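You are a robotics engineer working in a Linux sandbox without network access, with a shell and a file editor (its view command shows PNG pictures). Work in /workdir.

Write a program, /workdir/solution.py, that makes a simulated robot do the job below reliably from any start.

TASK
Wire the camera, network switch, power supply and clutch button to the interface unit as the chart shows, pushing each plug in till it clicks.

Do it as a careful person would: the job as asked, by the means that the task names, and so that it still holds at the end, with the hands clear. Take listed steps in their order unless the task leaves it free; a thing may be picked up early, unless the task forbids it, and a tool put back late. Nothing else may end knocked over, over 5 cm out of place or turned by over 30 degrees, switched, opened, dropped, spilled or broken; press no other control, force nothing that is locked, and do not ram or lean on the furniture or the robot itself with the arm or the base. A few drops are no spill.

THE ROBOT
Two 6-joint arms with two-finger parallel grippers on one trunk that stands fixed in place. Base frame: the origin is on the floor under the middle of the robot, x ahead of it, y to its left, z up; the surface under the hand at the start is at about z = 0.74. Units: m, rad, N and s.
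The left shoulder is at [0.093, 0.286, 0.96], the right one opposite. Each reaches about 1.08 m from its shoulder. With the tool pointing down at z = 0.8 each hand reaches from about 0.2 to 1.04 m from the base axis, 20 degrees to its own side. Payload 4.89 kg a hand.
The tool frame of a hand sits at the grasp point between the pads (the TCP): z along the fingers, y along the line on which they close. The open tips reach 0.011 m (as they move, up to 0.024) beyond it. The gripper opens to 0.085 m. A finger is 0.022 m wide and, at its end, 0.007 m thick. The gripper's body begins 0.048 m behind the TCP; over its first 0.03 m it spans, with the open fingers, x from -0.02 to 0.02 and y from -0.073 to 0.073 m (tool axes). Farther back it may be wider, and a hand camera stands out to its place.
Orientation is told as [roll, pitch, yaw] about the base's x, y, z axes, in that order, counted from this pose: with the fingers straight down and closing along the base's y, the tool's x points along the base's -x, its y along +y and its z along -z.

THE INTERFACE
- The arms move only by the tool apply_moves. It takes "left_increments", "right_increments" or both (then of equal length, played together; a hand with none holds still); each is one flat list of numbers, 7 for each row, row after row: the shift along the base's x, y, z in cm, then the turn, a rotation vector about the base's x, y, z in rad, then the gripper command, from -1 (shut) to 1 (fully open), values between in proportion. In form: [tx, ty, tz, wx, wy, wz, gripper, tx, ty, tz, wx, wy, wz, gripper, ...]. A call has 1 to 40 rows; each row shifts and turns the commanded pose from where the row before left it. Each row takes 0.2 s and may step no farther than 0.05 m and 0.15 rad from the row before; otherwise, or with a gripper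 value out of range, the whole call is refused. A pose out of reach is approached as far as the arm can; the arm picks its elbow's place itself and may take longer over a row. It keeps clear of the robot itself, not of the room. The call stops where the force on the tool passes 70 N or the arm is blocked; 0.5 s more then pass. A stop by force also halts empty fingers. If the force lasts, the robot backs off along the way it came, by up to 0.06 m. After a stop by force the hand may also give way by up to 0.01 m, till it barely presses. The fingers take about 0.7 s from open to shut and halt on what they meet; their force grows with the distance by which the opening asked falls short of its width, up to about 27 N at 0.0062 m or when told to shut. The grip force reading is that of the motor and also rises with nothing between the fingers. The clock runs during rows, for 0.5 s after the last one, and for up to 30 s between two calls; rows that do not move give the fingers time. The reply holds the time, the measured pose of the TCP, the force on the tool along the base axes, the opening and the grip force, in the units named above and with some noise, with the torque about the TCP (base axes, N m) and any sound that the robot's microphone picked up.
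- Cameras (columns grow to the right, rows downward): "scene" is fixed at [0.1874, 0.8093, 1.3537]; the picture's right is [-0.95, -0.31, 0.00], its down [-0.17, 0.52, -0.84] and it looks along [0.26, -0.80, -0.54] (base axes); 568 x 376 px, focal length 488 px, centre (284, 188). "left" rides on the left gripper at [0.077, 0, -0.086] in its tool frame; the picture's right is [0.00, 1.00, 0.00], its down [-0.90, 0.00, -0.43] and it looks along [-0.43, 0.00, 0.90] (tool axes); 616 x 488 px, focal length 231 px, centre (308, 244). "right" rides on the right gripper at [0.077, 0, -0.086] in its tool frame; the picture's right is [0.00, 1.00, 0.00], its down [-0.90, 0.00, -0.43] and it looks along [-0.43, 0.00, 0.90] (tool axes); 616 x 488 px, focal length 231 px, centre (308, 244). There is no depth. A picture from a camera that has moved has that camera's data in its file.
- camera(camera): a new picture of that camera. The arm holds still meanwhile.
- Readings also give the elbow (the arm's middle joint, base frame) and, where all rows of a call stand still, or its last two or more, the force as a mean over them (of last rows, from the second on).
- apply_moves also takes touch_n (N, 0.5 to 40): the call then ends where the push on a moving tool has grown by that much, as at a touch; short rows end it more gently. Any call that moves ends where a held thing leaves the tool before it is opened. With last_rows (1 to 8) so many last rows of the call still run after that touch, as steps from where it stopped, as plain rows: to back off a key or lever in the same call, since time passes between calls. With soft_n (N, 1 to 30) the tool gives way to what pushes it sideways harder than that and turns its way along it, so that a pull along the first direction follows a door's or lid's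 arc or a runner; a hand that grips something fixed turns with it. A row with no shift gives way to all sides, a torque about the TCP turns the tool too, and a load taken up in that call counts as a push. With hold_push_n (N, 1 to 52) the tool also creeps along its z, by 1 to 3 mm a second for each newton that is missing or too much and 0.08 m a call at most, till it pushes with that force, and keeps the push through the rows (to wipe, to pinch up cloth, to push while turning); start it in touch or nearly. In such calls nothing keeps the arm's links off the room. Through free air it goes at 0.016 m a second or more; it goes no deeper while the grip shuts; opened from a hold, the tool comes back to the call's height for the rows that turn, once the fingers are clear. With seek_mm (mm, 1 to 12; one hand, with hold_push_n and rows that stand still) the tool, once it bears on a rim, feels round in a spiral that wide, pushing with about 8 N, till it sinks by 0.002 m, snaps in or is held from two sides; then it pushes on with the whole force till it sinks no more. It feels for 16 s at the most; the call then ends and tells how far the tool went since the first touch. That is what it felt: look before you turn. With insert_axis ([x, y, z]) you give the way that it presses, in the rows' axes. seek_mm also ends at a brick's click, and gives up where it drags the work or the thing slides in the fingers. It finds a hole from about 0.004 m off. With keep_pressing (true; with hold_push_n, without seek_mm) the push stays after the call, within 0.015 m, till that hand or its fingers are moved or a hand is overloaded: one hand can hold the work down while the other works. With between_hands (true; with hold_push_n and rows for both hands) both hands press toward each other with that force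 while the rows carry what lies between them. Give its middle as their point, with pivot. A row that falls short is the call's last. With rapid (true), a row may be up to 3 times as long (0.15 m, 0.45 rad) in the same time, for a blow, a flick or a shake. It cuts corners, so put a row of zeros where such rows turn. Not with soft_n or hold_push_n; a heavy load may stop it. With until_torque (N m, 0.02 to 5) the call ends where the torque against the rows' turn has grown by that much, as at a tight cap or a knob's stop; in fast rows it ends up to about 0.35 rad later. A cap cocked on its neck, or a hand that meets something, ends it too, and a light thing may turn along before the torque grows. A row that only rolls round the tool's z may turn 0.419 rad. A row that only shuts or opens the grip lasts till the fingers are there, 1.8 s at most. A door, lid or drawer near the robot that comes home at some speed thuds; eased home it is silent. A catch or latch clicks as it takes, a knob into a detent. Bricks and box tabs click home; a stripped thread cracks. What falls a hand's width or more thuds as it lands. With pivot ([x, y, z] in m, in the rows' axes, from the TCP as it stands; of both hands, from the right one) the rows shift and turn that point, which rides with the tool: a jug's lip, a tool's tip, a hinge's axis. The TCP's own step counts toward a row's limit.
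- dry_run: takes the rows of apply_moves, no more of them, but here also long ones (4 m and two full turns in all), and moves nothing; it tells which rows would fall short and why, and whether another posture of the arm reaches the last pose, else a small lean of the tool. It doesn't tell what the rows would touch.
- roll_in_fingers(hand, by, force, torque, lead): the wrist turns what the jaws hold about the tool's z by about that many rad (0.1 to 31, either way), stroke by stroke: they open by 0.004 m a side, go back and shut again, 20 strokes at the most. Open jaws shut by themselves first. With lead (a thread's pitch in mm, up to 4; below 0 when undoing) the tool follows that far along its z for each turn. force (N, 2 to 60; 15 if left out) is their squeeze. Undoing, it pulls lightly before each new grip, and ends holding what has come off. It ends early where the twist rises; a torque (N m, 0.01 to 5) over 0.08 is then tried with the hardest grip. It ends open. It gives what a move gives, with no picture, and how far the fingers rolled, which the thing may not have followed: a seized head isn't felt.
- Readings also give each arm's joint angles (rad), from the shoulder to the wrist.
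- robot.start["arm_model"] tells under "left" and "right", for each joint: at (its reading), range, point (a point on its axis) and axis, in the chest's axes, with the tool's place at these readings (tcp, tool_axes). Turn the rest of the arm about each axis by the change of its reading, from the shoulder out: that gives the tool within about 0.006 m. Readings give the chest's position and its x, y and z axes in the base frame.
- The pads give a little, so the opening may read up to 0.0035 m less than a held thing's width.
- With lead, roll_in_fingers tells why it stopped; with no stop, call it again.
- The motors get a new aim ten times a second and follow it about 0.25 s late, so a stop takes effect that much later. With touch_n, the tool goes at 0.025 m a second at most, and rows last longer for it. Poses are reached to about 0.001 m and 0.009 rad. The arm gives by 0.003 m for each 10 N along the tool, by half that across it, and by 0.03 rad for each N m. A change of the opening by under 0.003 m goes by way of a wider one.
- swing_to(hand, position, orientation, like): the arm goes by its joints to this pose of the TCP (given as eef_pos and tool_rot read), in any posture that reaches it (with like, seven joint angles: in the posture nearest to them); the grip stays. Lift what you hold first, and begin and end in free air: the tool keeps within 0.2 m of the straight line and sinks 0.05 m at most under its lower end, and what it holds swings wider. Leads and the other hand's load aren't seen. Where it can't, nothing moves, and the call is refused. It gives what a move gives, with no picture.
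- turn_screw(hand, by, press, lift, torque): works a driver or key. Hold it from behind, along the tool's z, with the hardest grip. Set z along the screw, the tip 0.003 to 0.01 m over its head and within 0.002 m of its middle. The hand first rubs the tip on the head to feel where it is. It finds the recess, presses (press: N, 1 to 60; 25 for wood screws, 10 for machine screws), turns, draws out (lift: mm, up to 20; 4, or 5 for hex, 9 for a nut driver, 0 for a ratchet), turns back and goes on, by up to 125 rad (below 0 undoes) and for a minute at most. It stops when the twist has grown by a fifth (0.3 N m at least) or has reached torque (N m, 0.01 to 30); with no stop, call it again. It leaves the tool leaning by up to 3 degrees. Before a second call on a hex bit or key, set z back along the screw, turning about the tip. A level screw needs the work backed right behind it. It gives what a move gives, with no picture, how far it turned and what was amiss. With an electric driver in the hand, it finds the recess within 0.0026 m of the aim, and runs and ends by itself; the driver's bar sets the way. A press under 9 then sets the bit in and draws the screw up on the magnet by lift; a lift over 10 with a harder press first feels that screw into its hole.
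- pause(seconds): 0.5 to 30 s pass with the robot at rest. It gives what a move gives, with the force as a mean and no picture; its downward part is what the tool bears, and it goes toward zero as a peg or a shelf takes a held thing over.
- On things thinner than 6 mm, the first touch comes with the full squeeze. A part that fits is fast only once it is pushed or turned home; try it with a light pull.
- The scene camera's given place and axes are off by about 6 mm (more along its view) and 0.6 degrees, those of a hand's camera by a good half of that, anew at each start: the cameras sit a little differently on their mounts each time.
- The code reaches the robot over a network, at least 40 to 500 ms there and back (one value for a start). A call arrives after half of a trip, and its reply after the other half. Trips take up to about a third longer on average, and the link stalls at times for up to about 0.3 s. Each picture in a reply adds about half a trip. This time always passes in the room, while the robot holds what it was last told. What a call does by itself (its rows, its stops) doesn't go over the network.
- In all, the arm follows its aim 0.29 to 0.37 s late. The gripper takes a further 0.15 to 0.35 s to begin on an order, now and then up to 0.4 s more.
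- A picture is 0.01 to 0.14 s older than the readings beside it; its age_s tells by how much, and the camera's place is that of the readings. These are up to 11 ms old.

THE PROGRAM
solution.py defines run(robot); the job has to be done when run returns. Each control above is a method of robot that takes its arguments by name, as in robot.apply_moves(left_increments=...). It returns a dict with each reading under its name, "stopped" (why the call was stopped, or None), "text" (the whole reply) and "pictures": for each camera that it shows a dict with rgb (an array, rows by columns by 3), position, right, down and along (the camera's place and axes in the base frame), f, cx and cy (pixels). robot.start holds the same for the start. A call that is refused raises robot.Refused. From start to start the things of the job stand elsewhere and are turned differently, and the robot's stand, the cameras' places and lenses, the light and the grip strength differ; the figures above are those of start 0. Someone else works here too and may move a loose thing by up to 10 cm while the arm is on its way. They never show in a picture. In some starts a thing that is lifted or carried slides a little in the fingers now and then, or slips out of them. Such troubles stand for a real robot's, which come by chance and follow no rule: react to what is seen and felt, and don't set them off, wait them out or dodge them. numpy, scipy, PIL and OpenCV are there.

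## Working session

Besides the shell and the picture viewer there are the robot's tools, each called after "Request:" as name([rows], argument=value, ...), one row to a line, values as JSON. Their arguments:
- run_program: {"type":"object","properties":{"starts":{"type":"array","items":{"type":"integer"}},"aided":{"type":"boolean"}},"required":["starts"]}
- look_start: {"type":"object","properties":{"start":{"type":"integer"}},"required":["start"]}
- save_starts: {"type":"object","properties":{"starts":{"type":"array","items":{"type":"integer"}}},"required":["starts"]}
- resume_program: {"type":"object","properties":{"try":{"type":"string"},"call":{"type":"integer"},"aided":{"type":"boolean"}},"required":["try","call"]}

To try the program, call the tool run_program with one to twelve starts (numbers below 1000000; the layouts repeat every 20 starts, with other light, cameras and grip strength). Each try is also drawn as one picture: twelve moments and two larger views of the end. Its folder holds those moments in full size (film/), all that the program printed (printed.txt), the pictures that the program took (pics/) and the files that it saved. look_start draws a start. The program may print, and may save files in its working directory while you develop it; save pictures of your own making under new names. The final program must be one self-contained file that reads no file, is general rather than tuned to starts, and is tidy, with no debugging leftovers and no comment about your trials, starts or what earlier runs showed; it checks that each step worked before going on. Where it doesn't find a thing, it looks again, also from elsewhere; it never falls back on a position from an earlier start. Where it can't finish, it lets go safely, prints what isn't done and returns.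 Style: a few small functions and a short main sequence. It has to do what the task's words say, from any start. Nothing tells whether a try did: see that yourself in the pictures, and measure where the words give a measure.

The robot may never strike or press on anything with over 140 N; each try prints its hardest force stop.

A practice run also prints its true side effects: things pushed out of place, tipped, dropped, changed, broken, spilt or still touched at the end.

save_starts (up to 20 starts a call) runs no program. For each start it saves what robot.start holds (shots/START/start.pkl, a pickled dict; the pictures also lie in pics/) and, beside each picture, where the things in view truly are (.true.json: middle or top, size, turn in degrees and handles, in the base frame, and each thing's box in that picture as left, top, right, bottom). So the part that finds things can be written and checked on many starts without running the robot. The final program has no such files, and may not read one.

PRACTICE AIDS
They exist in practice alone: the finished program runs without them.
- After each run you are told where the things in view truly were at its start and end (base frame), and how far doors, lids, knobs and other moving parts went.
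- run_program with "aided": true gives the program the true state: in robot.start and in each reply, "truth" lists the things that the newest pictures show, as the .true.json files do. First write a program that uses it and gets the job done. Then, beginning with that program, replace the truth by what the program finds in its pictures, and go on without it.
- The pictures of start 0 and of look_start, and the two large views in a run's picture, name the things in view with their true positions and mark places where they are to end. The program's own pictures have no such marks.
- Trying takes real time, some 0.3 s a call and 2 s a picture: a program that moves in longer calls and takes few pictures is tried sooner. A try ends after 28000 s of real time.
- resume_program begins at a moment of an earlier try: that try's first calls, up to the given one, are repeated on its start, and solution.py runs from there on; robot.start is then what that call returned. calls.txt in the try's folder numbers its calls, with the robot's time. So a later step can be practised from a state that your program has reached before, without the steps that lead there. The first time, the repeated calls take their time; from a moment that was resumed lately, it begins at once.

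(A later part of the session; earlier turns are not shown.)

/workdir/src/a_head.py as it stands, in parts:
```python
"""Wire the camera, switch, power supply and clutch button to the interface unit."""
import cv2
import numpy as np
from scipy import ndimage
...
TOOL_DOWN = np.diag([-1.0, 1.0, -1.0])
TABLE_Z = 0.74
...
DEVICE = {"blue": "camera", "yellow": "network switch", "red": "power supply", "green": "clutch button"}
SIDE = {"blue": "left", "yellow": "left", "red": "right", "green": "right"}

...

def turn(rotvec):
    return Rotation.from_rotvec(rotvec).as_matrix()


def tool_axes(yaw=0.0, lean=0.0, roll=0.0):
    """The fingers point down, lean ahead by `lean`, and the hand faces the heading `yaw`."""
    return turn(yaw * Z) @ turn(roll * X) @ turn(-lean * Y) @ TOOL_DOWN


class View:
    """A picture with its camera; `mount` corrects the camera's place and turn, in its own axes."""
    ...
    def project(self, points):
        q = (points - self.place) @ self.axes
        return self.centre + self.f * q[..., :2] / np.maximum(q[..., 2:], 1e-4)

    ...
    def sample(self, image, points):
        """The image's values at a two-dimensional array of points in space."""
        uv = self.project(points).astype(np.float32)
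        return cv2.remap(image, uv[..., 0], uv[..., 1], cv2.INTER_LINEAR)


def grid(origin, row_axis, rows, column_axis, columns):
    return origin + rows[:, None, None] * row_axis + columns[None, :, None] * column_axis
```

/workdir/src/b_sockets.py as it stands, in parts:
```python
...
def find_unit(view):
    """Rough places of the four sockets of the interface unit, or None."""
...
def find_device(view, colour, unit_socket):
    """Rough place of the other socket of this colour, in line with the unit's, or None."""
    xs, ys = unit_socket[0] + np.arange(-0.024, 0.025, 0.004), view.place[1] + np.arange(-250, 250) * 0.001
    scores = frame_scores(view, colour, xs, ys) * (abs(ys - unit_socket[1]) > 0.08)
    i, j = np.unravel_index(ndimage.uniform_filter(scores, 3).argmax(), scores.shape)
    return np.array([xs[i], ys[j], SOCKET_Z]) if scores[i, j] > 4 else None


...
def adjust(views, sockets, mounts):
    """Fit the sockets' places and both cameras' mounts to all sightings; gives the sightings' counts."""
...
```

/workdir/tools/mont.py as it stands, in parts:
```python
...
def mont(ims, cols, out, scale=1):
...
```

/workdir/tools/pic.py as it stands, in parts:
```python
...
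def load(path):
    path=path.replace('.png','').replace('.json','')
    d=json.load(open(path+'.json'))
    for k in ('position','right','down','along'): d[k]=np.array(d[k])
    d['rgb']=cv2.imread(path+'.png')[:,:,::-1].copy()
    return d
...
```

```bash
cd /workdir; D=$(ls -d runs/* | tail -1); cut -c1-420 $D/log.txt | sed 's/T \[[^]]*\]//'; tail -1 $D/calls.txt
```

```text
go l [0.5372 0.1263 0.8035] err [ 5.3 -0.1 -0.3] [-0.005, -0.246, -0.003] F [-1.5, 0.3, -0.6]  op 0.0179 26.9   real 0.8 t 65.4
go l [0.541  0.1262 0.8032] err [ 1.4  0.1 -0.1] [-0.007, -0.251, -0.004] F [3.4, -2.8, -2.5]  op 0.0179 26.6   real 1.1 t 66.7
go l [0.5395 0.1262 0.8032] err [ 2.8  0.1 -0.2] [-0.007, -0.253, -0.004] F [5.3, -2.1, -1.5]  op 0.0179 26.7   real 1.0 t 68.1
go l [0.538  0.1262 0.8032] err [ 3.   0.  -0.3] [-0.005, -0.255, -0.004] F [9.0, -2.7, -4.3]  op 0.0179 26.5   real 1.1 t 69.5
go l [0.5365 0.1262 0.8032] err [ 2.8  0.5 -0.3] [-0.007, -0.258, -0.004] F [10.5, -2.1, -2.5]  op 0.0179 27.2   real 1.1 t 70.8
go l [0.535  0.1262 0.8032] err [-0.9  0.5 -0.1] [-0.004, -0.249, -0.003] F [0.7, -0.1, 0.4]  op 0.0179 26.7  {'heard': 'pop'} real 1.4 t 72.2
go l [0.5335 0.1262 0.8032] err [-0.6  0.3 -0.1] [-0.004, -0.249, -0.003] F [-0.8, 0.6, 0.8]  op 0.0179 26.9   real 1.1 t 73.5
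go l [0.532  0.1262 0.8032] err [ 0.3  0.1 -0.1] [-0.004, -0.249, -0.003] F [-0.2, -0.7, 0.3]  op 0.0179 27.0   real 1.0 t 74.9
go l [0.5305 0.1262 0.8032] err [-0.   0.   0.1] [-0.004, -0.249, -0.003] F [0.2, 0.3, -0.1]  op 0.0179 26.9   real 1.3 t 76.3
go l [0.529  0.1262 0.8032] err [ 0.5 -0.2 -0.1] [-0.004, -0.249, -0.003] F [0.7, 0.1, -0.3]  op 0.0179 26.3   real 1.1 t 77.6
go l [0.5275 0.1262 0.8032] err [ 0.2  1.5 -0.1] [-0.004, -0.249, -0.003] F [-0.4, -0.7, -0.3]  op 0.0179 26.8   real 1.1 t 79.0
go l [0.526  0.1262 0.8032] err [-0.   0.   0.7] [-0.004, -0.249, -0.003] F [-0.5, 0.0, 0.0]  op 0.0179 26.8   real 1.3 t 80.4
go l [0.5245 0.1262 0.8032] err [-0.2 -0.7  0.7] [-0.004, -0.249, -0.003] F [0.4, -0.5, -0.9]  op 0.0179 26.8   real 1.1 t 81.7
go l [0.523  0.1262 0.8032] err [-1.1 -0.5  0.7] [-0.004, -0.249, -0.003] F [0.7, -0.8, -0.5]  op 0.0179 26.5   real 1.3 t 83.1
go l [0.5215 0.1262 0.8032] err [-0.2 -0.7  0.6] [-0.004, -0.249, -0.003] F [0.0, -0.5, -0.9]  op 0.0179 26.5   real 1.0 t 84.4
go l [0.528  0.1278 0.8034] err [0.4 0.1 0.3] [0.0, -0.262, 0.003] F [0.5, -0.4, 0.7]  op 0.0179 27.1   real 1.1 t 85.4
go l [0.53   0.1278 0.8034] err [0.4 0.6 0.3] [0.0, -0.262, 0.003] F [1.0, 0.7, -0.2]  op 0.0179 26.5   real 1.0 t 86.4
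go l [0.53   0.1278 0.8034] err [-0.8  0.1  0.2] [0.0, -0.262, 0.003] F [-0.1, 0.5, -1.1]  op 0.0179 27.0   real 0.9 t 87.3
go l [0.53   0.1278 0.8034] err [ 0.4  0.5 -0.7] [0.0, -0.262, 0.003] F [0.8, 0.6, 0.6]  op 0.0179 27.4   real 1.1 t 88.3
{'name': 'blue plug', 'centre': [0.538, 0.128, 0.78], 'size': [0.018, 0.014, 0.049], 'yaw': -90.0, 'tilt': 91, 'foot_top_z': [0.772, 0.787]}
go l [0.542  0.1278 0.8034] err [-8.7 -0.1 -1.1] [0.002, -0.259, 0.003] F [-0.5, 0.6, 0.1]  op 0.0179 27.2 stopped in row 5 (left hand): the force on the tool changed by as much as was asked; the commanded pose now lies on the row's line, as far along as the tool got  real 1.4 t 90.1
go l [0.5333 0.1277 0.8023] err [ 9.8 -1.3  1.9] [-0.019, -0.209, 0.004] F [-2.9, -0.1, 0.0]  op 0.0179 27.0 stopped in row 4 (left hand): it sank and bears again, or is held from two sides; the commanded pose is now the measured one {'the left tool went since the first touch': [0.0082, -0.0002, 0.0014], 'heard': 'snap'} real 4.4 t 94.2
["left joints allow a turn about the tool's z of: [3.316, -2.618]", 'the left tool went since the first touch: [0.0082, -0.0002, 0.0014]', 'heard: snap', 'stopped in row 4 (left hand): it sank and bears again, or is held from two sides; the commanded pose is now the measured one']
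{'name': 'blue plug', 'centre': [0.549, 0.126, 0.781], 'size': [0.018, 0.014, 0.049], 'yaw': -90.0, 'tilt': 88, 'foot_top_z': [0.773, 0.789]}
go l [0.5231 0.1264 0.8042] err [-0.2  0.2 -0.1] [-0.019, -0.209, 0.002] F [-0.8, -0.4, -0.6]  op 0.0179 26.4  {'heard': 'pop'} real 2.1 t 96.3
go l [0.528  0.1263 0.8019] err [-0.1 -0.4  0.1] [0.0, -0.242, -0.002] F [-0.6, 0.2, -0.3]  op 0.0179 26.7   real 0.9 t 97.3
go l [0.53   0.1263 0.8019] err [0.4 0.3 0.1] [0.002, -0.242, -0.002] F [-0.5, 1.2, -0.3]  op 0.0179 27.4   real 1.0 t 98.3
go l [0.53   0.1263 0.8019] err [0.5 0.3 0.2] [0.002, -0.242, -0.002] F [-0.5, -0.4, -0.6]  op 0.0179 27.0   real 0.6 t 99.2
go l [0.53   0.1263 0.8019] err [-0.2  0.  -0. ] [0.0, -0.244, -0.002] F [-1.1, 0.6, 0.3]  op 0.0179 26.8   real 0.9 t 100.2
{'name': 'blue plug', 'centre': [0.537, 0.126, 0.779], 'size': [0.018, 0.014, 0.049], 'yaw': -90.0, 'tilt': 90, 'foot_top_z': [0.772, 0.786]}
go l [0.542  0.1263 0.8019] err [-5.7 -0.2  0.4] [0.0, -0.248, -0.002] F [1.0, 0.8, 2.2]  op 0.0179 26.5 stopped in row 6 (left hand): the force on the tool changed by as much as was asked; the commanded pose now lies on the row's line, as far along as the tool got  real 1.9 t 102.1
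go l [0.5363 0.1261 0.8023] err [ 8.  -0.3  2.9] [0.013, -0.143, -0.016] F [-1.7, -0.5, 1.1]  op 0.0179 26.7 stopped in row 4 (left hand): it sank and bears again, or is held from two sides; the commanded pose is now the measured one {'the left tool went since the first touch': [0.0075, 0.0001, 0.0028], 'heard': 'snap'} real 8.5 t 110.7
["left joints allow a turn about the tool's z of: [3.316, -2.618]", 'the left tool went since the first touch: [0.0075, 0.0001, 0.0028]', 'heard: snap', 'stopped in row 4 (left hand): it sank and bears again, or is held from two sides; the commanded pose is now the measured one']
{'name': 'blue plug', 'centre': [0.549, 0.126, 0.781], 'size': [0.018, 0.014, 0.049], 'yaw': -91.0, 'tilt': 86, 'foot_top_z': [0.773, 0.79]}
go l [0.5243 0.1258 0.8052] err [-0.2  0.2  0.3] [0.012, -0.143, -0.019] F [-0.4, -0.1, -0.3]  op 0.0179 26.9  {'heard': 'pop'} real 2.2 t 112.9
go l [0.528  0.1288 0.8054] err [0.7 0.9 0.2] [0.002, -0.251, -0.002] F [-0.3, -0.5, 0.1]  op 0.0179 26.3   real 1.1 t 113.8
go l [0.53   0.1288 0.8054] err [-1.  -0.2 -0.1] [0.002, -0.251, -0.002] F [0.4, -0.1, -0.2]  op 0.0179 26.7   real 0.9 t 114.8
go l [0.53   0.1288 0.8054] err [-0.2  0.  -0.2] [0.002, -0.251, 0.0] F [0.1, -0.7, -0.1]  op 0.0179 27.0   real 0.9 t 115.8
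{'name': 'blue plug', 'centre': [0.537, 0.129, 0.782], 'size': [0.018, 0.014, 0.049], 'yaw': -90.0, 'tilt': 92, 'foot_top_z': [0.774, 0.79]}
go l [0.542  0.1288 0.8054] err [-8.7  0.2 -0.8] [0.001, -0.246, -0.001] F [-1.8, -0.1, 0.0]  op 0.0179 26.4 stopped in row 5 (left hand): the force on the tool changed by as much as was asked; the commanded pose now lies on the row's line, as far along as the tool got  real 1.5 t 117.5
go l [0.5333 0.129  0.8046] err [10.  -2.4 -0.3] [-0.014, -0.197, -0.007] F [-1.3, 0.4, -0.4]  op 0.0179 26.9 stopped in row 4 (left hand): it sank and bears again, or is held from two sides; the commanded pose is now the measured one {'the left tool went since the first touch': [0.0097, -0.0023, -0.001], 'heard': 'snap'} real 7.4 t 124.4
["left joints allow a turn about the tool's z of: [3.316, -2.618]", 'the left tool went since the first touch: [0.0097, -0.0023, -0.001]', 'heard: snap', 'stopped in row 4 (left hand): it sank and bears again, or is held from two sides; the commanded pose is now the measured one']
{'name': 'blue plug', 'centre': [0.549, 0.126, 0.781], 'size': [0.018, 0.014, 0.049], 'yaw': -91.0, 'tilt': 88, 'foot_top_z': [0.773, 0.789]}
go l [0.5233 0.1266 0.8043] err [ 0.8 -1.  -0.1] [-0.014, -0.197, -0.009] F [-0.4, -0.3, -0.1]  op 0.0179 27.3  {'heard': 'pop'} real 2.1 t 126.5
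83 126.5 s apply_moves
```

```bash
cd /workdir; cat > tools/t_col.py <<'E'
import json,pickle
exec(open('src/a_head.py').read())
np.set_printoptions(precision=2,suppress=True,linewidth=200)
rows={c:[] for c in ('blue','yellow','red','green','wood')}
for s in range(20):
    st=pickle.load(open(f'shots/{s}/start.pkl','rb'))
    for cam in ('left','right'):
        v=View(st['pictures'][cam],np.zeros(6))
        top=v.rgb[:270].reshape(-1,3); r,g,b=top.T
        w=top[(r>g*1.1)&(g>b*1.1)&(r>70)&(g>0.6*r)]
        wood=np.median(w,0); rows['wood'].append(wood)
        for t in json.load(open(f'shots/{s}/pics/000_{cam}.true.json'))['things']:
            if 'plug' in t['name']:
                uv=v.project(np.array(t['centre'])+[0,0,0.005]).round().astype(int)
                if 5<uv[0]<610 and 5<uv[1]<270:
                    c=np.median(v.rgb[uv[1]-1:uv[1]+2,uv[0]-1:uv[0]+2].reshape(-1,3),0)
                    rows[t['name'].split()[0]].append(np.r_[c,c/wood*[190,145,85]])
for c,a in rows.items():
    a=np.array(a); print(c,len(a)); 
    for q in (0,10,50,90,100):
        x=a[:,:3]; out=[np.percentile(x,q,axis=0),np.percentile(x/x.max(1,keepdims=True),q,axis=0)]
        if a.shape[1]>3: x=a[:,3:]; out+=[np.percentile(x,q,axis=0),np.percentile(x/x.max(1,keepdims=True),q,axis=0)]
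        print('  ',q,*out)
E
python3 -m tools.t_col
```

```text
blue 36
   0 [22. 43. 86.] [0.22 0.46 1.  ] [ 30.36  60.98 122.26] [0.24 0.47 1.  ]
   10 [25.  47.5 99.5] [0.24 0.47 1.  ] [ 32.89  62.48 125.98] [0.25 0.49 1.  ]
   50 [ 34.5  57.  112. ] [0.3 0.5 1. ] [ 41.99  70.01 136.91] [0.31 0.52 1.  ]
   90 [ 45.5  74.5 142.5] [0.37 0.55 1.  ] [ 52.95  82.08 151.97] [0.36 0.55 1.  ]
   100 [ 58.  85. 149.] [0.44 0.61 1.  ] [ 63.7   92.67 165.1 ] [0.43 0.62 1.  ]
yellow 71
   0 [116.  83.   6.] [1.   0.66 0.04] [149.93 109.39   8.79] [1.   0.69 0.05]
   10 [132.  94.  10.] [1.   0.69 0.06] [176.82 129.04  12.54] [1.   0.72 0.07]
   50 [158. 115.  14.] [1.   0.73 0.08] [191.4  139.42  16.06] [1.   0.73 0.08]
   90 [180. 133.  22.] [1.   0.75 0.14] [207.16 153.06  25.62] [1.   0.74 0.13]
   100 [222. 157.  57.] [1.   0.78 0.44] [221.9  166.12  76.9 ] [1.   0.76 0.46]
red 42
   0 [84. 15.  9.] [1.   0.17 0.1 ] [112.59  22.42  14.43] [1.   0.17 0.11]
   10 [94.  19.2 13.2] [1.   0.2  0.14] [125.07  26.35  18.64] [1.   0.2  0.14]
   50 [141.  35.  27.] [1.   0.26 0.2 ] [166.48  40.65  32.2 ] [1.   0.26 0.2 ]
   90 [187.3  69.7  56.9] [1.   0.39 0.33] [201.44  80.61  64.  ] [1.   0.4  0.33]
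   100 [210.  79.  65.] [1.   0.61 0.43] [207.16  95.46  70.83] [1.   0.57 0.38]
green 71
   0 [18. 37. 14.] [0.28 0.79 0.36] [23.92 53.12 20.17] [0.28 0.77 0.37]
   10 [23. 57. 23.] [0.34 1.   0.39] [28.55 80.21 31.57] [0.33 1.   0.39]
   50 [37. 92. 42.] [0.42 1.   0.45] [ 42.32 107.54  47.12] [0.42 1.   0.44]
   90 [ 72. 121.  67.] [0.57 1.   0.55] [ 82.41 144.01  80.07] [0.57 1.   0.55]
   100 [159. 146.  83.] [1.   1.   0.63] [205.51 158.99  97.14] [1.   1.   0.65]
wood 40
   0 [126.  94.  52.] [1.   0.71 0.39]
   10 [136.9 103.9  58.9] [1.   0.73 0.42]
   50 [155.  118.5  72. ] [1.   0.76 0.45]
   90 [185.3 142.5  87.2] [1.   0.79 0.5 ]
   100 [211. 165. 102.] [1.   0.81 0.51]
```

```bash
cd /workdir; cat > tools/t_col2.py <<'E'
import json,pickle,sys
exec(open('src/a_head.py').read())
from tools.mont import mont
from tools.pic import load
def gain(rgb):
    r,g,b=rgb.reshape(-1,3).T
    w=rgb.reshape(-1,3)[(r>g*1.1)&(g>b*1.2)&(r>70)&(g>0.65*r)&(b>0.3*r)]
    return np.array([190,145,85])/np.median(w,0)
def soft(rgb):
    r,g,b=np.moveaxis(rgb,-1,0)
    return dict(blue=((b-np.maximum(r,g))/(b+20)-0.08)/0.2, green=((g-np.maximum(r,b))/(g+20)-0.08)/0.2,
      red=((r-np.maximum(g,b))/(r+20)-0.38)/0.16, yellow=np.minimum(((g-b)/(g+20)-0.53)/0.16,(g/(r+1)-0.55)/0.1))
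ims=[]
src=[pickle.load(open(f'shots/{s}/start.pkl','rb'))['pictures']['right'] for s in (2,4,9,17)]+[load('runs/008_start0/pics/'+f) for f in sorted(__import__('os').listdir('runs/008_start0/pics')) if f.endswith('left.png')][-3::2]
for p in src:
    rgb=p['rgb'].astype(np.float32); m=soft(rgb*gain(rgb))
    o=sum(np.clip(m[c],0,1)[...,None]*col for c,col in dict(blue=(255,80,0),green=(0,255,0),red=(0,0,255),yellow=(0,255,255)).items())
    ims+=[p['rgb'][:330,:,::-1],np.clip(o,0,255).astype(np.uint8)[:330]]
mont(ims,4,'v/a.png',0.8)
E
python3 -m tools.t_col2
```

```text
(no output)
```

View /workdir/v/a.png

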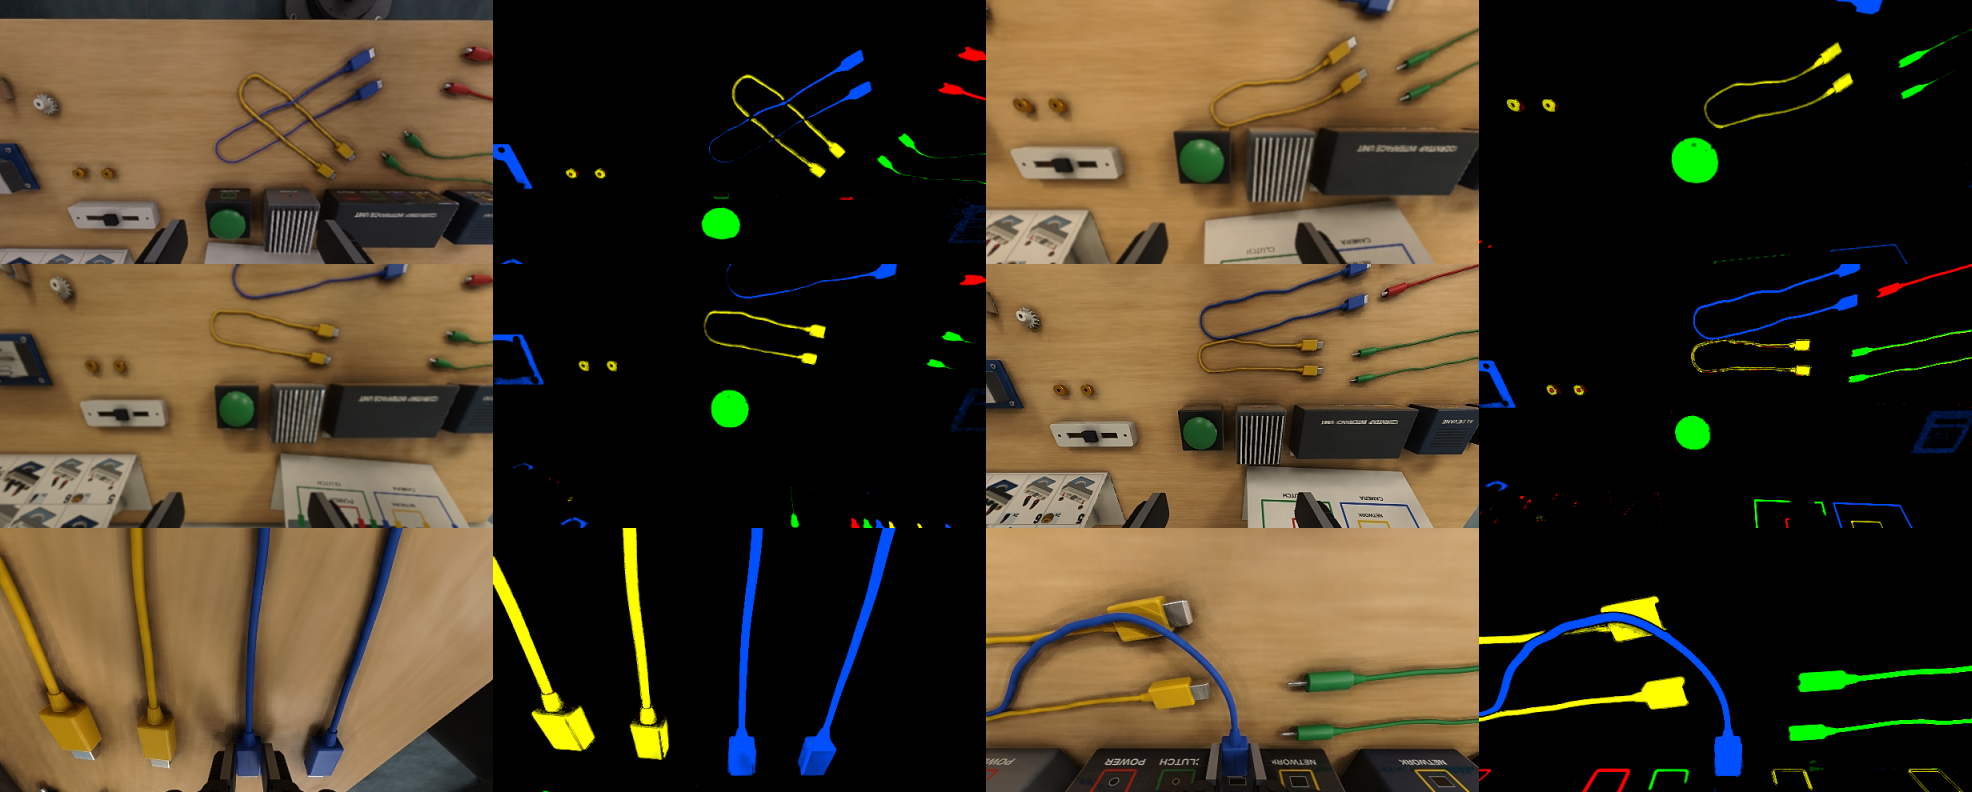

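```bash
cd /workdir; python3 - <<'E'
s=open('src/a_head.py').read()
s=s.replace('''SIDE = {''','''BODY, RELIEF, THICK = 0.030, 0.010, 0.014           # a plug: lengths of body and strain relief, height
WIDTH = {"blue": 0.018, "yellow": 0.018, "red": 0.014, "green": 0.014}     # 0.014 wide is round
PIN = {"blue": 0.009, "yellow": 0.013, "red": 0.010, "green": 0.014}       # length of the metal end
WOOD = np.array([190.0, 145.0, 85.0])               # pictures are balanced to give the table this colour
SIDE = {''')
s=s.replace("import cv2\n","from functools import cached_property\n\nimport cv2\n")
s=s.replace('''

def grid(''','''
    @cached_property
    def balanced(self):
        r, g, b = self.rgb.reshape(-1, 3).T
        wood = self.rgb.reshape(-1, 3)[(r > 60) & (r > 1.1 * g) & (g > 1.2 * b) & (g > 0.65 * r) & (b > 0.3 * r)]
        return self.rgb * (WOOD / np.median(wood, 0) if len(wood) > 500 else np.ones(3)).astype(np.float32)

    @cached_property
    def masks(self):
        """For each lead, and for bare metal: how surely each pixel shows it, from 0 to 1."""
        r, g, b = np.moveaxis(cv2.GaussianBlur(self.balanced, (0, 0), 0.6), -1, 0)
        scores = {
            "blue": ((b - np.maximum(r, g)) / (b + 20) - 0.04) / 0.16,
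            "green": ((g - np.maximum(r, b)) / (g + 20) - 0.04) / 0.16,
            "red": ((r - np.maximum(g, b)) / (r + 20) - 0.38) / 0.14,
            "yellow": np.minimum(((g - b) / (g + 20) - 0.51) / 0.14, (g / (r + 1) - 0.57) / 0.1),
            "metal": np.minimum((np.minimum(g, b) / (np.maximum(r, b) + 1) - 0.6) / 0.15, (g - 50) / 30)}
        return {name: np.clip(score, 0, 1) for name, score in scores.items()}

    def others(self, colour):
        """The mask of all leads but this one."""
        return np.max([self.masks[c] for c in DEVICE if c != colour], 0)

    def coverage(self, colour):
        """The share of each pixel that the lead covers, judged against what lies on both sides of its edge."""
        weights = {"blue": (0, -0.59, 1), "green": (-0.76, 1, 0), "red": (0.76, -1, 0), "yellow": (0, 0.59, -1)}
        level = self.balanced @ np.float32(weights[colour])
        mask = self.masks[colour] > 0.5
        inner, outer = ndimage.binary_erosion(mask), ~ndimage.binary_dilation(mask, iterations=2)
        (high, near), (low, _) = ((cv2.blur(level * part, (9, 9)) / (share + 1e-6), share > 0.01)
                                  for part in (inner, outer) for share in [cv2.blur(np.float32(part), (9, 9))])
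        edge = np.clip((level - low) / np.maximum(high - low, 10), 0, 1)
        return np.where(inner | outer | ~near, mask, edge)


def grid(''')
open('src/a_head.py','w').write(s)
E
cat > src/c_plugs.py <<'E'

# ---------------------------------------------------------------- plugs

class Plug:
    """A plug's pose: the middle of its body's front face, and its axes (ahead, left, up) as columns."""

    def __init__(self, colour, front, axes, match=0.0):
        self.colour, self.front, self.axes, self.match = colour, front, axes, match
        self.ahead = axes[:, 0]
        self.middle = front - self.ahead * BODY / 2
        self.tip = front + self.ahead * PIN[colour]
        self.yaw = np.arctan2(self.ahead[1], self.ahead[0])

    def shifted(self, change):
        """The plug moved along its own axes by change[:3] and turned about its middle by change[3:6]."""
        axes = self.axes @ turn(change[3:6])
        return Plug(self.colour, self.middle + self.axes @ change[:3] + axes[:, 0] * BODY / 2, axes)

    def carried(self, old, new):
        """The plug after a hand that holds it went from the pose `old` to `new`."""
        rotation = new[1] @ old[1].T
        return Plug(self.colour, new[0] + rotation @ (self.front - old[0]), rotation @ self.axes)

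    def parts(self):
        """Corner points of the body, the strain relief, the metal end and the space of the cable."""
        ring = np.exp(2j * np.pi * np.arange(16) / 16)
        round_plug = WIDTH[self.colour] == THICK
        box = np.array([a * y + 1j * b * z for a in (-1, 1) for b in (-1, 1) for y, z in ((9, 6), (8, 7))]) / 1000
        body = ring * THICK / 2 if round_plug else box
        pin = ring * 0.003 if round_plug else box * 0.65
        shapes = (((0, body), (-BODY, body)),
                  ((-BODY, ring * 0.004), (-BODY - RELIEF, ring * 0.0027)),
                  ((0, pin), (PIN[self.colour], pin)),
                  ((-BODY - RELIEF, ring * 0.004), (-BODY - 0.03, ring * 0.012)))
        return [self.front + np.concatenate([np.stack([x + 0 * c.real, c.real, c.imag], 1) for x, c in shape])
                @ self.axes.T for shape in shapes]


def depth_inside(corners, pixels):
    """How many pixels deep each pixel lies in the convex hull of the corners; below 0 outside it."""
    hull = corners[cv2.convexHull(np.float32(corners), returnPoints=False).ravel()]
    edges = np.roll(hull, -1, 0) - hull
    normals = edges[:, ::-1] * [-1, 1] / (np.linalg.norm(edges, axis=1, keepdims=True) + 1e-9)
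    return (pixels @ normals.T - (hull * normals).sum(1)).min(1)


def outline_pixels(view, plug, cover, margin):
    """The pixels on and round the plug that nothing else may hide, and how much of each has its colour."""
    body, relief, pin, cable = (view.project(part) for part in plug.parts())
    both = np.concatenate([body, relief])
    low = np.clip(both.min(0) - margin, 0, cover.shape[::-1]).astype(int)
    high = np.clip(both.max(0) + margin + 1, 0, cover.shape[::-1]).astype(int)
    pixels = np.mgrid[low[0]:high[0], low[1]:high[1]].reshape(2, -1).T
    depth = np.maximum(depth_inside(body, pixels), depth_inside(relief, pixels))
    hidden = ndimage.binary_dilation(view.others(plug.colour) > 0.5, iterations=2)[pixels[:, 1], pixels[:, 0]]
    hidden |= (depth_inside(cable, pixels) > 0) & (depth < 1)
    if (view.place - plug.front) @ plug.ahead > 0:
        hidden |= depth_inside(pin, pixels) > -1
    pixels = pixels[(depth > -margin) & ~hidden]
    return pixels.astype(float), cover[pixels[:, 1], pixels[:, 0]]


def fit_plug(views, plug, spread):
    """Move the plug till its outline fits the views; `spread` is how far each of its six ways may be off."""
    covers = [view.coverage(plug.colour) for view in views]
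    change = np.zeros(6)

    def drawn(v, softness):
        body, relief = plug.shifted(v).parts()[:2]
        depth = [np.maximum(depth_inside(view.project(body), pixels), depth_inside(view.project(relief), pixels))
                 for view, (pixels, _) in zip(views, samples)]
        return 0.5 + 0.5 * np.tanh(np.concatenate(depth) / softness)

    for margin, softness in ((8, 2.0), (4, 0.9)):
        samples = [outline_pixels(view, plug.shifted(change), cover, margin) for view, cover in zip(views, covers)]
        seen = np.concatenate([values for _, values in samples])
        if seen.sum() < 30:
            return plug.shifted(change)
        change = least_squares(lambda v: np.concatenate([0.6 * (drawn(v, softness) - seen), v / spread]),
                               change, x_scale=spread, max_nfev=15, ftol=1e-3).x
    fitted, model = plug.shifted(change), drawn(change, softness)
    fitted.match = np.minimum(model, seen).sum() / np.maximum(model, seen).sum()
    return fitted


LYING = np.array([0.005, 0.005, 0.0002, 0.02, 0.01, 0.3])


def plug_templates(colour):
    """Seen from above at 1 mm a pixel, pointing down the rows: weights for the lead's colour and for metal."""
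    along, across = np.mgrid[-36:37, -36:37]
    across, half = abs(across), WIDTH[colour] * 500
    zones = (((abs(along) <= 14) & (across < half), 1.0),
             ((along < -16) & (along > -30) & (across < 3), 0.25),
             ((abs(along) <= 14) & (across > half + 3) & (across < half + 8), -0.5),
             ((along < -20) & (along > -28) & (across > 6) & (across < 11), -0.15),
             ((along > 19) & (along < 28) & (across < half), -0.35))
    pin = (along > 16) & (along < 15 + PIN[colour] * 1000) & (across < half - 3)
    return np.float32(sum(zone * weight / zone.sum() for zone, weight in zones)), np.float32(0.25 * pin / pin.sum())


def find_plugs(view, colour, face_x, centre, radius):
    """The plugs of this colour that lie on the table in front of the devices, within `radius` of `centre`."""
    xs = np.arange(max(centre[0] - radius, face_x - 0.4), min(centre[0] + radius, face_x + 0.03), 0.001)
    ys = centre[1] + np.arange(-radius, radius, 0.001)
    table = grid((TABLE_Z + THICK / 2) * Z, X, xs, Y, ys)
    own, metal = view.sample(view.masks[colour], table), view.sample(view.masks["metal"], table)
    own += 0.4 * view.sample(view.others(colour), table) * ndimage.maximum_filter(own, 9)
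    own[xs > face_x] = 0
    templates, scores = plug_templates(colour), []
    for degrees in range(0, 360, 10):
        kernels = (cv2.warpAffine(t, cv2.getRotationMatrix2D((36, 36), degrees, 1), t.shape) for t in templates)
        scores.append(sum(cv2.filter2D(image, -1, kernel, borderType=cv2.BORDER_CONSTANT)
                          for image, kernel in zip((own, metal), kernels)))
    best, angle, plugs = np.max(scores, 0), np.argmax(scores, 0), []
    for _ in range(4):
        i, j = np.unravel_index(best.argmax(), best.shape)
        if best[i, j] < 0.6:
            break
        axes = turn(np.radians(10 * angle[i, j]) * Z)
        plugs.append(fit_plug([view], Plug(colour, table[i, j] + axes[:, 0] * BODY / 2, axes), LYING))
        plugs[-1].score = best[i, j]
        offset = (table - table[i, j]) @ axes
        best[(abs(offset[..., 0]) < 0.028) & (abs(offset[..., 1]) < 0.012)] = 0
    return [plug for plug in plugs if plug.match > 0.6]

E
cat > tools/t_plug.py <<'E'
import json,pickle,time
exec(open('src/a_head.py').read()+open('src/c_plugs.py').read())
np.set_printoptions(precision=1,suppress=True,linewidth=200)
for s in (0,2,4,7,9,17):
    st=pickle.load(open(f'shots/{s}/start.pkl','rb'))
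    for cam in ('left','right'):
        v=View(st['pictures'][cam],np.zeros(6)); T=json.load(open(f'shots/{s}/pics/000_{cam}.true.json'))['things']
        face=max(t['centre'][0] for t in T if 'plug' in t['name'])+0.04
        out=[];t0=time.time()
        for c in DEVICE:
            tr=[t for t in T if t['name']==c+' plug']
            ps=find_plugs(v,c,face,v.place,0.4)
            for p in ps:
                mid=p.front+p.ahead*(PIN[c]-0.04)/2
                t=min(tr,key=lambda t:np.linalg.norm(t['centre']-mid)) if tr else dict(centre=[0,0,0],yaw=0)
                out.append(f"{c[0]}{(mid-t['centre'])[:2]*1000}{(np.degrees(p.yaw)-90-t['yaw']+180)%360-180:.0f} {p.match:.2f}/{p.score:.2f}")
            if len(ps)!=len(tr): out.append(f'{c[0]}:{len(ps)}of{len(tr)}')
        print(s,cam[0],'%.0fs'%(time.time()-t0),' '.join(out))
E
python3 -m tools.t_plug
```

```text
0 l 11s b[-2.  -4.1]-1 0.95/1.48 b[-2.5 -4.4]-0 0.93/1.47 y[-0.7 -4.9]0 0.89/1.36 y[-0.3 -4.9]0 0.87/1.36 r[-1.3 -3.1]-0 0.93/1.22 r[-1.6 -2.2]-1 0.92/1.21 r[-0.7  6. ]-179 0.81/0.73 r[-1.   4.9]178 0.85/0.73 r:4of2 g[-0.3 -2.3]-1 0.89/1.25 g[-1.1 -1.2]-0 0.90/1.21 g[-1.6 17.2]172 0.69/0.61 g[-1.1 17.2]173 0.67/0.61 g:4of2
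0 r 10s b[ 0.2 -2.7]0 0.88/1.46 b[-0.3 -3. ]-1 0.88/1.45 y[ 1.  -3.6]-1 0.87/1.35 y[ 0.8 -3.3]-1 0.87/1.34 r[ 0.6 -2.5]0 0.92/1.25 r[ 0.3 -3. ]-0 0.91/1.23 r[ 1.3 11.2]-177 0.65/0.62 r:3of2 g[-0.2 -1.3]-1 0.87/1.21 g[ 0.5 -1.4]-1 0.87/1.20
2 l 11s b[ 0.9 -1.1]0 0.92/1.47 b[ 0.3 -1.5]0 0.92/1.47 y[-0.2 -1.4]0 0.88/1.30 y[-0.3 -1.6]1 0.87/1.26 r[ 0.6 -1.7]1 0.89/1.26 r[ 0.5 -1.4]-0 0.90/1.25 r[ 2.8 11.1]-175 0.72/0.65 r[ 2.8 12.2]-174 0.70/0.63 r:4of2 g[ 0.3 -0.6]0 0.88/1.21 g[ 0.5 -0.2]0 0.88/1.19
2 r 9s b[-5.2  5.7]-0 0.89/1.49 b[-5.2  5.2]-1 0.89/1.46 y[-6.3  3.5]-1 0.86/1.34 y[-6.4  2.9]1 0.84/1.30 r[-4.5  5.2]-0 0.90/1.32 r[-4.4  5.7]0 0.91/1.19 r[-1.8 18.6]180 0.64/0.60 r:3of2 g[-4.8  4.9]-0 0.90/1.25 g[-3.9  5.6]-0 0.89/1.23
4 l 14s b:0of2 y[1.2 6.3]-1 0.71/1.25 y[2.9 4.4]-2 0.92/0.97 r[0.3 2.6]0 0.92/1.30 r[0.7 2.1]0 0.92/1.29 r[-1.4 11.7]179 0.75/0.60 r:3of2 g[1.5 5. ]1 0.93/1.24 g[1.2 5. ]1 0.92/1.22 g[-2.6 13.4]-179 0.85/0.60 g:3of2
4 r 13s b[-1.7 -2. ]3 0.92/1.23 b:1of2 y[ 0.1 -3.5]-1 0.84/1.33 y[-0.9 -2.9]-1 0.83/1.32 r:0of2 g[-1.7 -2.4]1 0.83/1.22 g[-1.4 -2.3]1 0.85/1.22
7 l 14s b:0of2 y[-5.2 -5.6]1 0.90/1.34 y[ -2.8 -10.2]-47 0.63/0.73 r[-4.7 -1.2]-2 0.95/1.24 r[-9.  10.3]-172 0.83/0.66 g[-1.9 -2.5]-0 0.90/1.28 g[-3.1 -2.4]-0 0.91/1.25 g[-1.8 16.6]173 0.68/0.64 g[-3.5 13.4]-180 0.73/0.63 g:4of2
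7 r 14s b[-5.9  5.9]2 0.88/1.49 b[-7.1  5.7]2 0.80/1.21 b[-4.6 -0.5]-173 0.72/0.61 b:3of2 y[-5.5  7.7]1 0.89/1.37 y[-6.   8.1]1 0.83/1.35 r[-7.3 13.1]1 0.91/1.33 r[-10.6  28.3]177 0.63/0.60 g[-2.9 13.5]-1 0.85/1.34 g[-4.2 14.2]0 0.85/1.32
9 l 14s b:0of2 y[ 1.6 -5.2]2 0.87/1.39 y[ 1.9 -4.3]1 0.88/1.36 y[ -0.5 -19.4]-179 0.70/0.60 y:3of2 r[ 3.4 -4.8]-0 0.94/0.95 r[ 0.9 16.3]-164 0.74/0.63 g[ 2.3 -4. ]1 0.89/1.24 g[ 2.7 -4.1]0 0.91/1.21 g[ 7.4 13.2]174 0.66/0.61 g:3of2
9 r 12s b[ 2.8 -0.5]5 0.90/1.46 b:1of2 y[ 3.2 -1.6]0 0.85/1.38 y[ 2.9 -1.2]1 0.87/1.32 r:0of2 g:0of2
17 l 13s b[-1.1 -4. ]-1 0.93/1.43 b:1of2 y[-0.5 -5.7]1 0.86/1.39 y[-0.1 -6.1]3 0.84/1.31 r[-0.3 -3.1]-1 0.94/0.97 r:1of2 g[ 0.  -2.9]-0 0.92/1.26 g[-0.1 -3.4]-0 0.91/1.23 g[-3.8 15.4]-175 0.69/0.62 g:3of2
17 r 14s b[ 1.3 -0.1]2 0.87/1.41 b[ 0.7 -0.1]3 0.92/1.19 y[ 1.8 -0.6]0 0.87/1.35 y[2.3 0. ]-1 0.83/1.30 r[ 1.4 -0.1]-0 0.92/1.25 r:1of2 g[1.5 1.8]0 0.88/1.32 g[1.1 0.7]-0 0.88/1.26
```

```bash
cd /workdir; python3 - <<'E'
s=open('src/c_plugs.py').read()
s=s.replace("if best[i, j] < 0.6:","if best[i, j] < 0.75:").replace("        plugs[-1].score = best[i, j]\n","")
s=s.replace("(abs(offset[..., 0]) < 0.028)","(abs(offset[..., 0] + 0.005) < 0.033)")
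open('src/c_plugs.py','w').write(s)
E
cat > src/d_hand.py <<'E'

# ---------------------------------------------------------------- hands

class Hand:
    """One arm. Its poses are asked for as a place and the angles (yaw, lean, roll) of `tool_axes`."""

    def __init__(self, robot, side):
        self.robot, self.side = robot, side
        self.mount, self.angles, self.width, self.heard = np.zeros(6), np.zeros(3), 0.085, []
        self.read(robot.start)
        self.aim = self.pose

    def read(self, reply):
        self.place = np.array(reply[self.side + "_eef_pos"])
        self.axes = Rotation.from_euler("xyz", reply[self.side + "_tool_rot"]).as_matrix() @ TOOL_DOWN
        self.pose = self.place, self.axes
        self.force = np.array(reply.get(self.side + "_mean force", reply[self.side + "_contact_force"]))
        self.opening = reply[self.side + "_opening"]
        self.heard += [word for word in ("snap", "pop") if word in str(reply.get("heard"))]

    def rows(self, path, step, step_turn):
        """The rows that take the commanded pose through the path's places and angles."""
        (place, axes), angles, rows = self.aim, self.angles, []
        for goal, goal_angles in path:
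            start, swing = place, np.subtract(goal_angles, angles)
            count = int(max(np.linalg.norm(goal - start) / step, abs(swing).sum() / step_turn)) + 1
            for share in np.arange(1, count + 1) / count:
                next_place, next_axes = start + share * (goal - start), tool_axes(*(angles + share * swing))
                rows.append([*(next_place - place) * 100, *Rotation.from_matrix(next_axes @ axes.T).as_rotvec()])
                place, axes = next_place, next_axes
            angles = angles + swing
        return rows

    def arguments(self, rows):
        grip = min(self.width / 0.0425 - 1, 1)
        return {self.side + "_increments": [float(value) for row in rows for value in (*row, grip)]}

    def reaches(self, *path):
        return "fall short" not in self.robot.dry_run(**self.arguments(self.rows(path, 0.3, 0.7)))["text"]

    def move(self, place=None, angles=None, width=None, step=0.04, rest=0, **options):
        """Go straight to the pose and rest there for some rows; tells whether the hand got there unstopped."""
        place = self.aim[0] if place is None else place
        angles = self.angles if angles is None else np.array(angles, float)
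        self.width = self.width if width is None else width
        rows = self.rows([(place, angles)], step, min(0.11, 5 * step)) + [[0] * 6] * rest
        for first in range(0, len(rows), 40):
            reply = self.robot.apply_moves(**self.arguments(rows[first:first + 40]), **options)
            self.read(reply)
            if reply["stopped"] or "out of reach" in reply["text"]:
                self.take_pose_as_aim()
                return False
        self.aim, self.angles = (place, tool_axes(*angles)), angles
        return True

    def take_pose_as_aim(self):
        yaw, roll, pitch = Rotation.from_matrix(self.axes @ TOOL_DOWN).as_euler("ZXY")
        self.aim, self.angles = self.pose, np.array([self.angles[0] + wrap(yaw - self.angles[0]), -pitch, roll])

    def settle(self, place, angles, tolerance):
        """Go to the pose, then take out what the joints' friction leaves of the error."""
        for _ in range(6):
            self.move(place, angles, step=0.015)
            error = place - self.place
            twist = Rotation.from_matrix(tool_axes(*angles) @ self.axes.T).as_rotvec()
            if np.linalg.norm(error * self.axes[:, 1] if False else error) < tolerance and np.linalg.norm(twist) < 0.015:
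                return
            self.aim = place - 0.75 * error, turn(-twist * (np.linalg.norm(twist) > 0.015)) @ self.aim[1]

    def look(self):
        return View(self.robot.camera(camera=self.side)["pictures"][self.side], self.mount)

    def look_from(self, place, angles):
        self.move(place, angles, rest=2)
        return self.look()

    def park(self):
        if self.place[2] < 0.9:
            self.move(np.array([self.place[0] - 0.02, self.place[1], 0.93]))
        self.move(np.array([0.42, 0.6 if self.side == "left" else -0.6, 1.05]), (0, 0, 0))

E
sed -i 's/error \* self.axes\[:, 1\] if False else error/error/' src/d_hand.py
python3 - <<'E'
s=open('/workdir/src/a_head.py').read()
s=s.replace('''def turn(rotvec)''','''def wrap(angle):
    return (angle + np.pi) % (2 * np.pi) - np.pi


def turn(rotvec)''')
open('/workdir/src/a_head.py','w').write(s)
E
cat > src/e_job.py <<'E'

# ---------------------------------------------------------------- the job

FINGER_TIP, FINGER_HALF = 0.0235, 0.0115      # beyond the TCP when nearly shut; half a finger's width
PAD_BACK = 0.018                              # the middle of the pads, behind the body's front


def locate_sockets(hands):
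    """Find all eight sockets and calibrate both hand cameras on them."""
    left, right = hands["left"], hands["right"]
    left.park()
    for x, y in ((0.45, -0.05), (0.4, 0.1), (0.5, -0.2)):
        sockets = find_unit(right.look_from(np.array([x, y, 0.94]), (0, 0.5, 0)))
        if sockets:
            break
    middle = np.mean(list(sockets.values()), 0)
    views = []
    for hand, sign in ((right, -1), (left, 1)):
        hand.move(middle + [-0.1, sign * 0.05, 0.16], (0, 0.5, 0))
        for offset, angles in (((-0.09, 0.0, 0.09), (0, 0.5, 0)),
                               ((-0.075, 0.0, 0.06), (0.6, 0.5, 0)),
                               ((-0.075, 0.0, 0.06), (0, 0.55, 0.5)),
                               ((-0.075, 0.0, 0.06), (-0.6, 0.5, 0)),
                               ((-0.075, 0.0, 0.06), (0, 0.55, -0.5)),
                               ((-0.055, sign * 0.052, 0.035), (0, 0.2, 0))):
            views.append((hand.side, hand.look_from(middle + offset, angles)))
        for y in (0.2, 0.325):
            views.append((hand.side, hand.look_from(middle + [-0.06, sign * y, 0.045], (0, 0.3, 0))))
            colour = {0.2: ("red", "yellow"), 0.325: ("green", "blue")}[y][sign > 0]
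            sockets[colour, "device"] = find_device(views[-1][1], colour, sockets[colour, "unit"])
        views.append((hand.side, hand.look_from(middle + [-0.1, sign * 0.25, 0.08], (0, 0.5, 0))))
        hand.park()
    mounts = {side: hand.mount for side, hand in hands.items()}
    for _ in range(3):
        sightings = adjust(views, sockets, mounts)
    log('sightings', len(sightings), np.sort([s[2] for s in sightings])[[len(sightings)//2,-2,-1]], [sum(s[1]==k for s in sightings) for k in sockets], mounts, np.array(list(sockets.values())).T)
    for side, hand in hands.items():
        hand.mount = mounts[side]
    return sockets


def grip_place(plug, angles, clearance=0.001):
    """Where the TCP is when the pads take the lying plug and their tips just clear the table."""
    axes = tool_axes(*angles)
    height = TABLE_Z + clearance + abs(axes[2]) @ [FINGER_HALF, 0.02, FINGER_TIP]
    pad = plug.front - plug.ahead * PAD_BACK
    return pad + axes[:, 2] * (height - pad[2]) / axes[2, 2]


def survey(hand, face_x, y):
    return hand.look_from(np.array([face_x - 0.12, y, 0.96]), (0, 0, 0))


def pick(hand, plug, face_x, lean):
    angles = (plug.yaw, lean, 0)
    place = grip_place(plug, angles)
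    hand.move(place + 0.12 * Z, angles, width=WIDTH[plug.colour] + 0.014)
    view = hand.look_from(place + 0.05 * Z, angles)
    plugs = find_plugs(view, plug.colour, face_x, plug.middle, 0.05)
    check('survey', plug)
    plug = min(plugs, key=lambda p: np.linalg.norm(p.middle - plug.middle))
    check('close', plug)
    angles = (angles[0] + wrap(plug.yaw - angles[0]), lean, 0)
    place = grip_place(plug, angles)
    hand.settle(place + 0.022 * Z, angles, 0.0012)
    hand.move(place, step=0.004, touch_n=4)
    hand.move(width=0, rest=1)
    axes = hand.axes @ tool_axes(0, lean, 0).T
    held = Plug(plug.colour, plug.front - axes[:, 1] * ((plug.front - hand.place) @ axes[:, 1]), axes)
    check('held', held)
    check('fit', fit_plug([hand.look()], held, HELD))
    return held, hand.pose


HELD = np.array([0.002, 0.0005, 0.002, 0.01, 0.15, 0.02])


def insert(hand, held, pose, socket, lean):
    angles = (0, lean, 0)
    offset = held.carried(pose, (np.zeros(3), tool_axes(*angles))).tip
    touch = socket - offset
    hand.move(hand.place + [0, 0, 0.06], step=0.02)
    hand.move(touch + [-0.05, 0, 0.05], angles, step=0.02)
    hand.move(touch + [-0.02, 0, 0.0], angles, step=0.02, rest=1)
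    view = hand.look()
    check('carried', held.carried(pose, hand.pose))
    check('fit', fit_plug([view], held.carried(pose, hand.pose), HELD))
    hand.settle(touch - 0.004 * X, angles, 0.0008)
    hand.heard.clear()
    hand.move(touch + 0.006 * X, step=0.002, touch_n=6)
    if hand.place[0] - touch[0] > 0.002:
        hand.move(touch + (PIN[held.colour] + 0.009) * X, step=0.002, touch_n=17)
    if "snap" not in hand.heard:
        hand.move(rest=3, hold_push_n=16, seek_mm=4, insert_axis=[1, 0, 0])
    log('depth', hand.place - touch, hand.heard)
    hand.take_pose_as_aim()
    hand.move(hand.place - 0.002 * X + hand.force * 0.0004, rest=2)
    hand.move(hand.place + 0.0005 * X, rest=2)
    hand.move(width=WIDTH[held.colour] + 0.012)
    hand.move(hand.place - 0.06 * hand.axes[:, 2], step=0.02)


def run(robot):
    hands = {side: Hand(robot, side) for side in ("left", "right")}
    sockets = locate_sockets(hands)
    face_x, middle = np.mean(list(sockets.values()), 0)[:2]
    for colour in DEVICE:
        hand = hands[SIDE[colour]]
        for end in ("unit", "device"):
            log('=====', colour, end)
            view = survey(hand, face_x, middle)
            plugs = find_plugs(view, colour, face_x, view.place, 0.4)
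            plugs = [p for p in plugs if p.middle[0] < face_x - 0.055]
            if not plugs:
                continue
            plug = max(plugs, key=lambda p: p.middle[0])
            lean = 0.3 if (colour, end) == ("blue", "device") else 0.1
            held, pose = pick(hand, plug, face_x, lean)
            insert(hand, held, pose, sockets[colour, end], lean)
        if colour in ("yellow", "green"):
            survey(hand, face_x, middle)
            hand.park()
E
cat > src/z_debug.py <<'E'


# ==== DEBUG
import time, pickle
np.set_printoptions(precision=4, suppress=True, linewidth=200)
_LOG = open('log.txt', 'w'); _T = {'t0': time.time(), 'n': 0, 'time': 0}
def log(*a):
    print(*a, file=_LOG, flush=True)
def check(tag, plug):
    ts = [t for t in (_T.get('truth') or []) if t['name'] == plug.colour + ' plug']
    mid = plug.front + plug.ahead * (PIN[plug.colour] - 0.04) / 2
    txt = f"  ?{tag} {plug.colour} at {np.round(mid,4)} yaw {np.degrees(plug.yaw):.0f} pitch {np.degrees(np.arcsin(plug.ahead[2])):.1f} m {plug.match:.2f}"
    if ts:
        t = min(ts, key=lambda t: np.linalg.norm(t['centre'] - mid))
        txt += f" ERR {np.round((mid - t['centre']) @ turn(plug.yaw*Z) * 1000, 1)} yaw {(np.degrees(plug.yaw) - 90 - t['yaw'] + 180) % 360 - 180:.0f} true tilt {t.get('tilt')} z {t.get('foot_top_z')}"
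    log(txt)
class _Spy:
    def __init__(s, robot):
        s.robot = robot; s.Refused = robot.Refused
        s.start = robot.start if 'left_eef_pos' in robot.start else robot.pause(seconds=0.5)
    def __getattr__(s, name):
        def call(**kw):
            r = getattr(s.robot, name)(**kw); _T['n'] += 1
            if name == 'camera':
                t = r.get('truth'); _T['truth'] = t['things'] if isinstance(t, dict) else t
                _T['pic'] = _T.get('pic', 0) + 1
                log(f"#{_T['n']} PIC{_T['pic']} {kw['camera']}")
            elif name == 'apply_moves':
                sd = 'left' if 'left_increments' in kw else 'right'
                opts = {k: v for k, v in kw.items() if 'increments' not in k}
                notes = [l[:110] for l in r['text'].split('\n') if l.startswith(('heard', 'stopped', 'the ', sd + ' hand'))]
                log(f"#{_T['n']} t{r['time_s']:.0f}/{time.time()-_T['t0']:.0f} {sd[0]} n{len(kw[sd+'_increments'])//7}", r[sd+'_eef_pos'], r[sd+'_tool_rot'], 'F', r.get(sd+'_mean force', r[sd+'_contact_force']), 'op', r[sd+'_opening'], opts or '', *notes)
            elif name == 'dry_run' and 'short' in r['text']:
                log(f"#{_T['n']} dry", r['text'][:120])
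            return r
        return call
_run = run
def run(robot):
    _run(_Spy(robot))
E
cat > build.sh <<'E'
#!/bin/bash
cd /workdir; cat src/[a-e]_*.py src/z_debug.py $1 > solution.py; python3 -c "import ast;ast.parse(open('solution.py').read())"
E
chmod +x build.sh; ./build.sh
```

```text
(no output)
```

Request:
run_program(starts=[1], aided=true)

```text
start 1: the program ran to its end; ended at 507 s after 241 calls; force stops 0; side effects: none; picture: runs/011_start1/film.png
truly, at the start (base frame, m): blue lead middle [0.33, -0.316, 0.743]; blue plug middle [0.321, -0.153, 0.747], turned 12.0 degrees; blue plug middle [0.272, -0.163, 0.747], turned 12.0 degrees; yellow lead middle [0.453, -0.258, 0.743]; yellow plug middle [0.463, -0.123, 0.747], turned 6.0 degrees; yellow plug middle [0.413, -0.128, 0.747], turned 6.0 degrees; red lead middle [0.257, 0.122, 0.743]; red plug middle [0.316, 0.003, 0.747], turned -164.0 degrees; red plug middle [0.268, -0.011, 0.747], turned -164.0 degrees; green lead middle [0.322, 0.149, 0.743]; green plug middle [0.412, 0.01, 0.747], turned -156.0 degrees; green plug middle [0.366, -0.011, 0.747], turned -156.0 degrees; wiring chart middle [0.783, -0.171, 0.873], turned -92.0 degrees; gear cover middle [0.58, -0.59, 0.76], turned -90.0 degrees
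truly, at the end (base frame, m): blue lead middle [0.356, 0.172, 0.758]; blue plug middle [0.499, 0.026, 0.78], turned -90.0 degrees; blue plug middle [0.497, 0.324, 0.781], turned -89.0 degrees; yellow lead middle [0.321, -0.167, 0.743]; yellow plug middle [0.464, -0.119, 0.747], turned -40.0 degrees; yellow plug middle [0.294, 0.001, 0.747], turned -1.0 degrees; red lead middle [0.254, 0.118, 0.743]; red plug middle [0.316, 0.003, 0.747], turned -160.0 degrees; red plug middle [0.266, -0.019, 0.747], turned -164.0 degrees; green lead middle [0.356, -0.17, 0.757]; green plug middle [0.502, -0.026, 0.78], turned -90.0 degrees; green plug middle [0.499, -0.325, 0.78], turned -91.0 degrees; thumb nut middle [0.48, -0.58, 0.747], turned -90.0 degrees; thumb nut middle [0.48, -0.64, 0.747], turned -90.0 degrees; new pinion middle [0.35, -0.65, 0.751], turned -90.0 degrees; gear cover middle [0.58, -0.59, 0.76], turned -90.0 degrees
```

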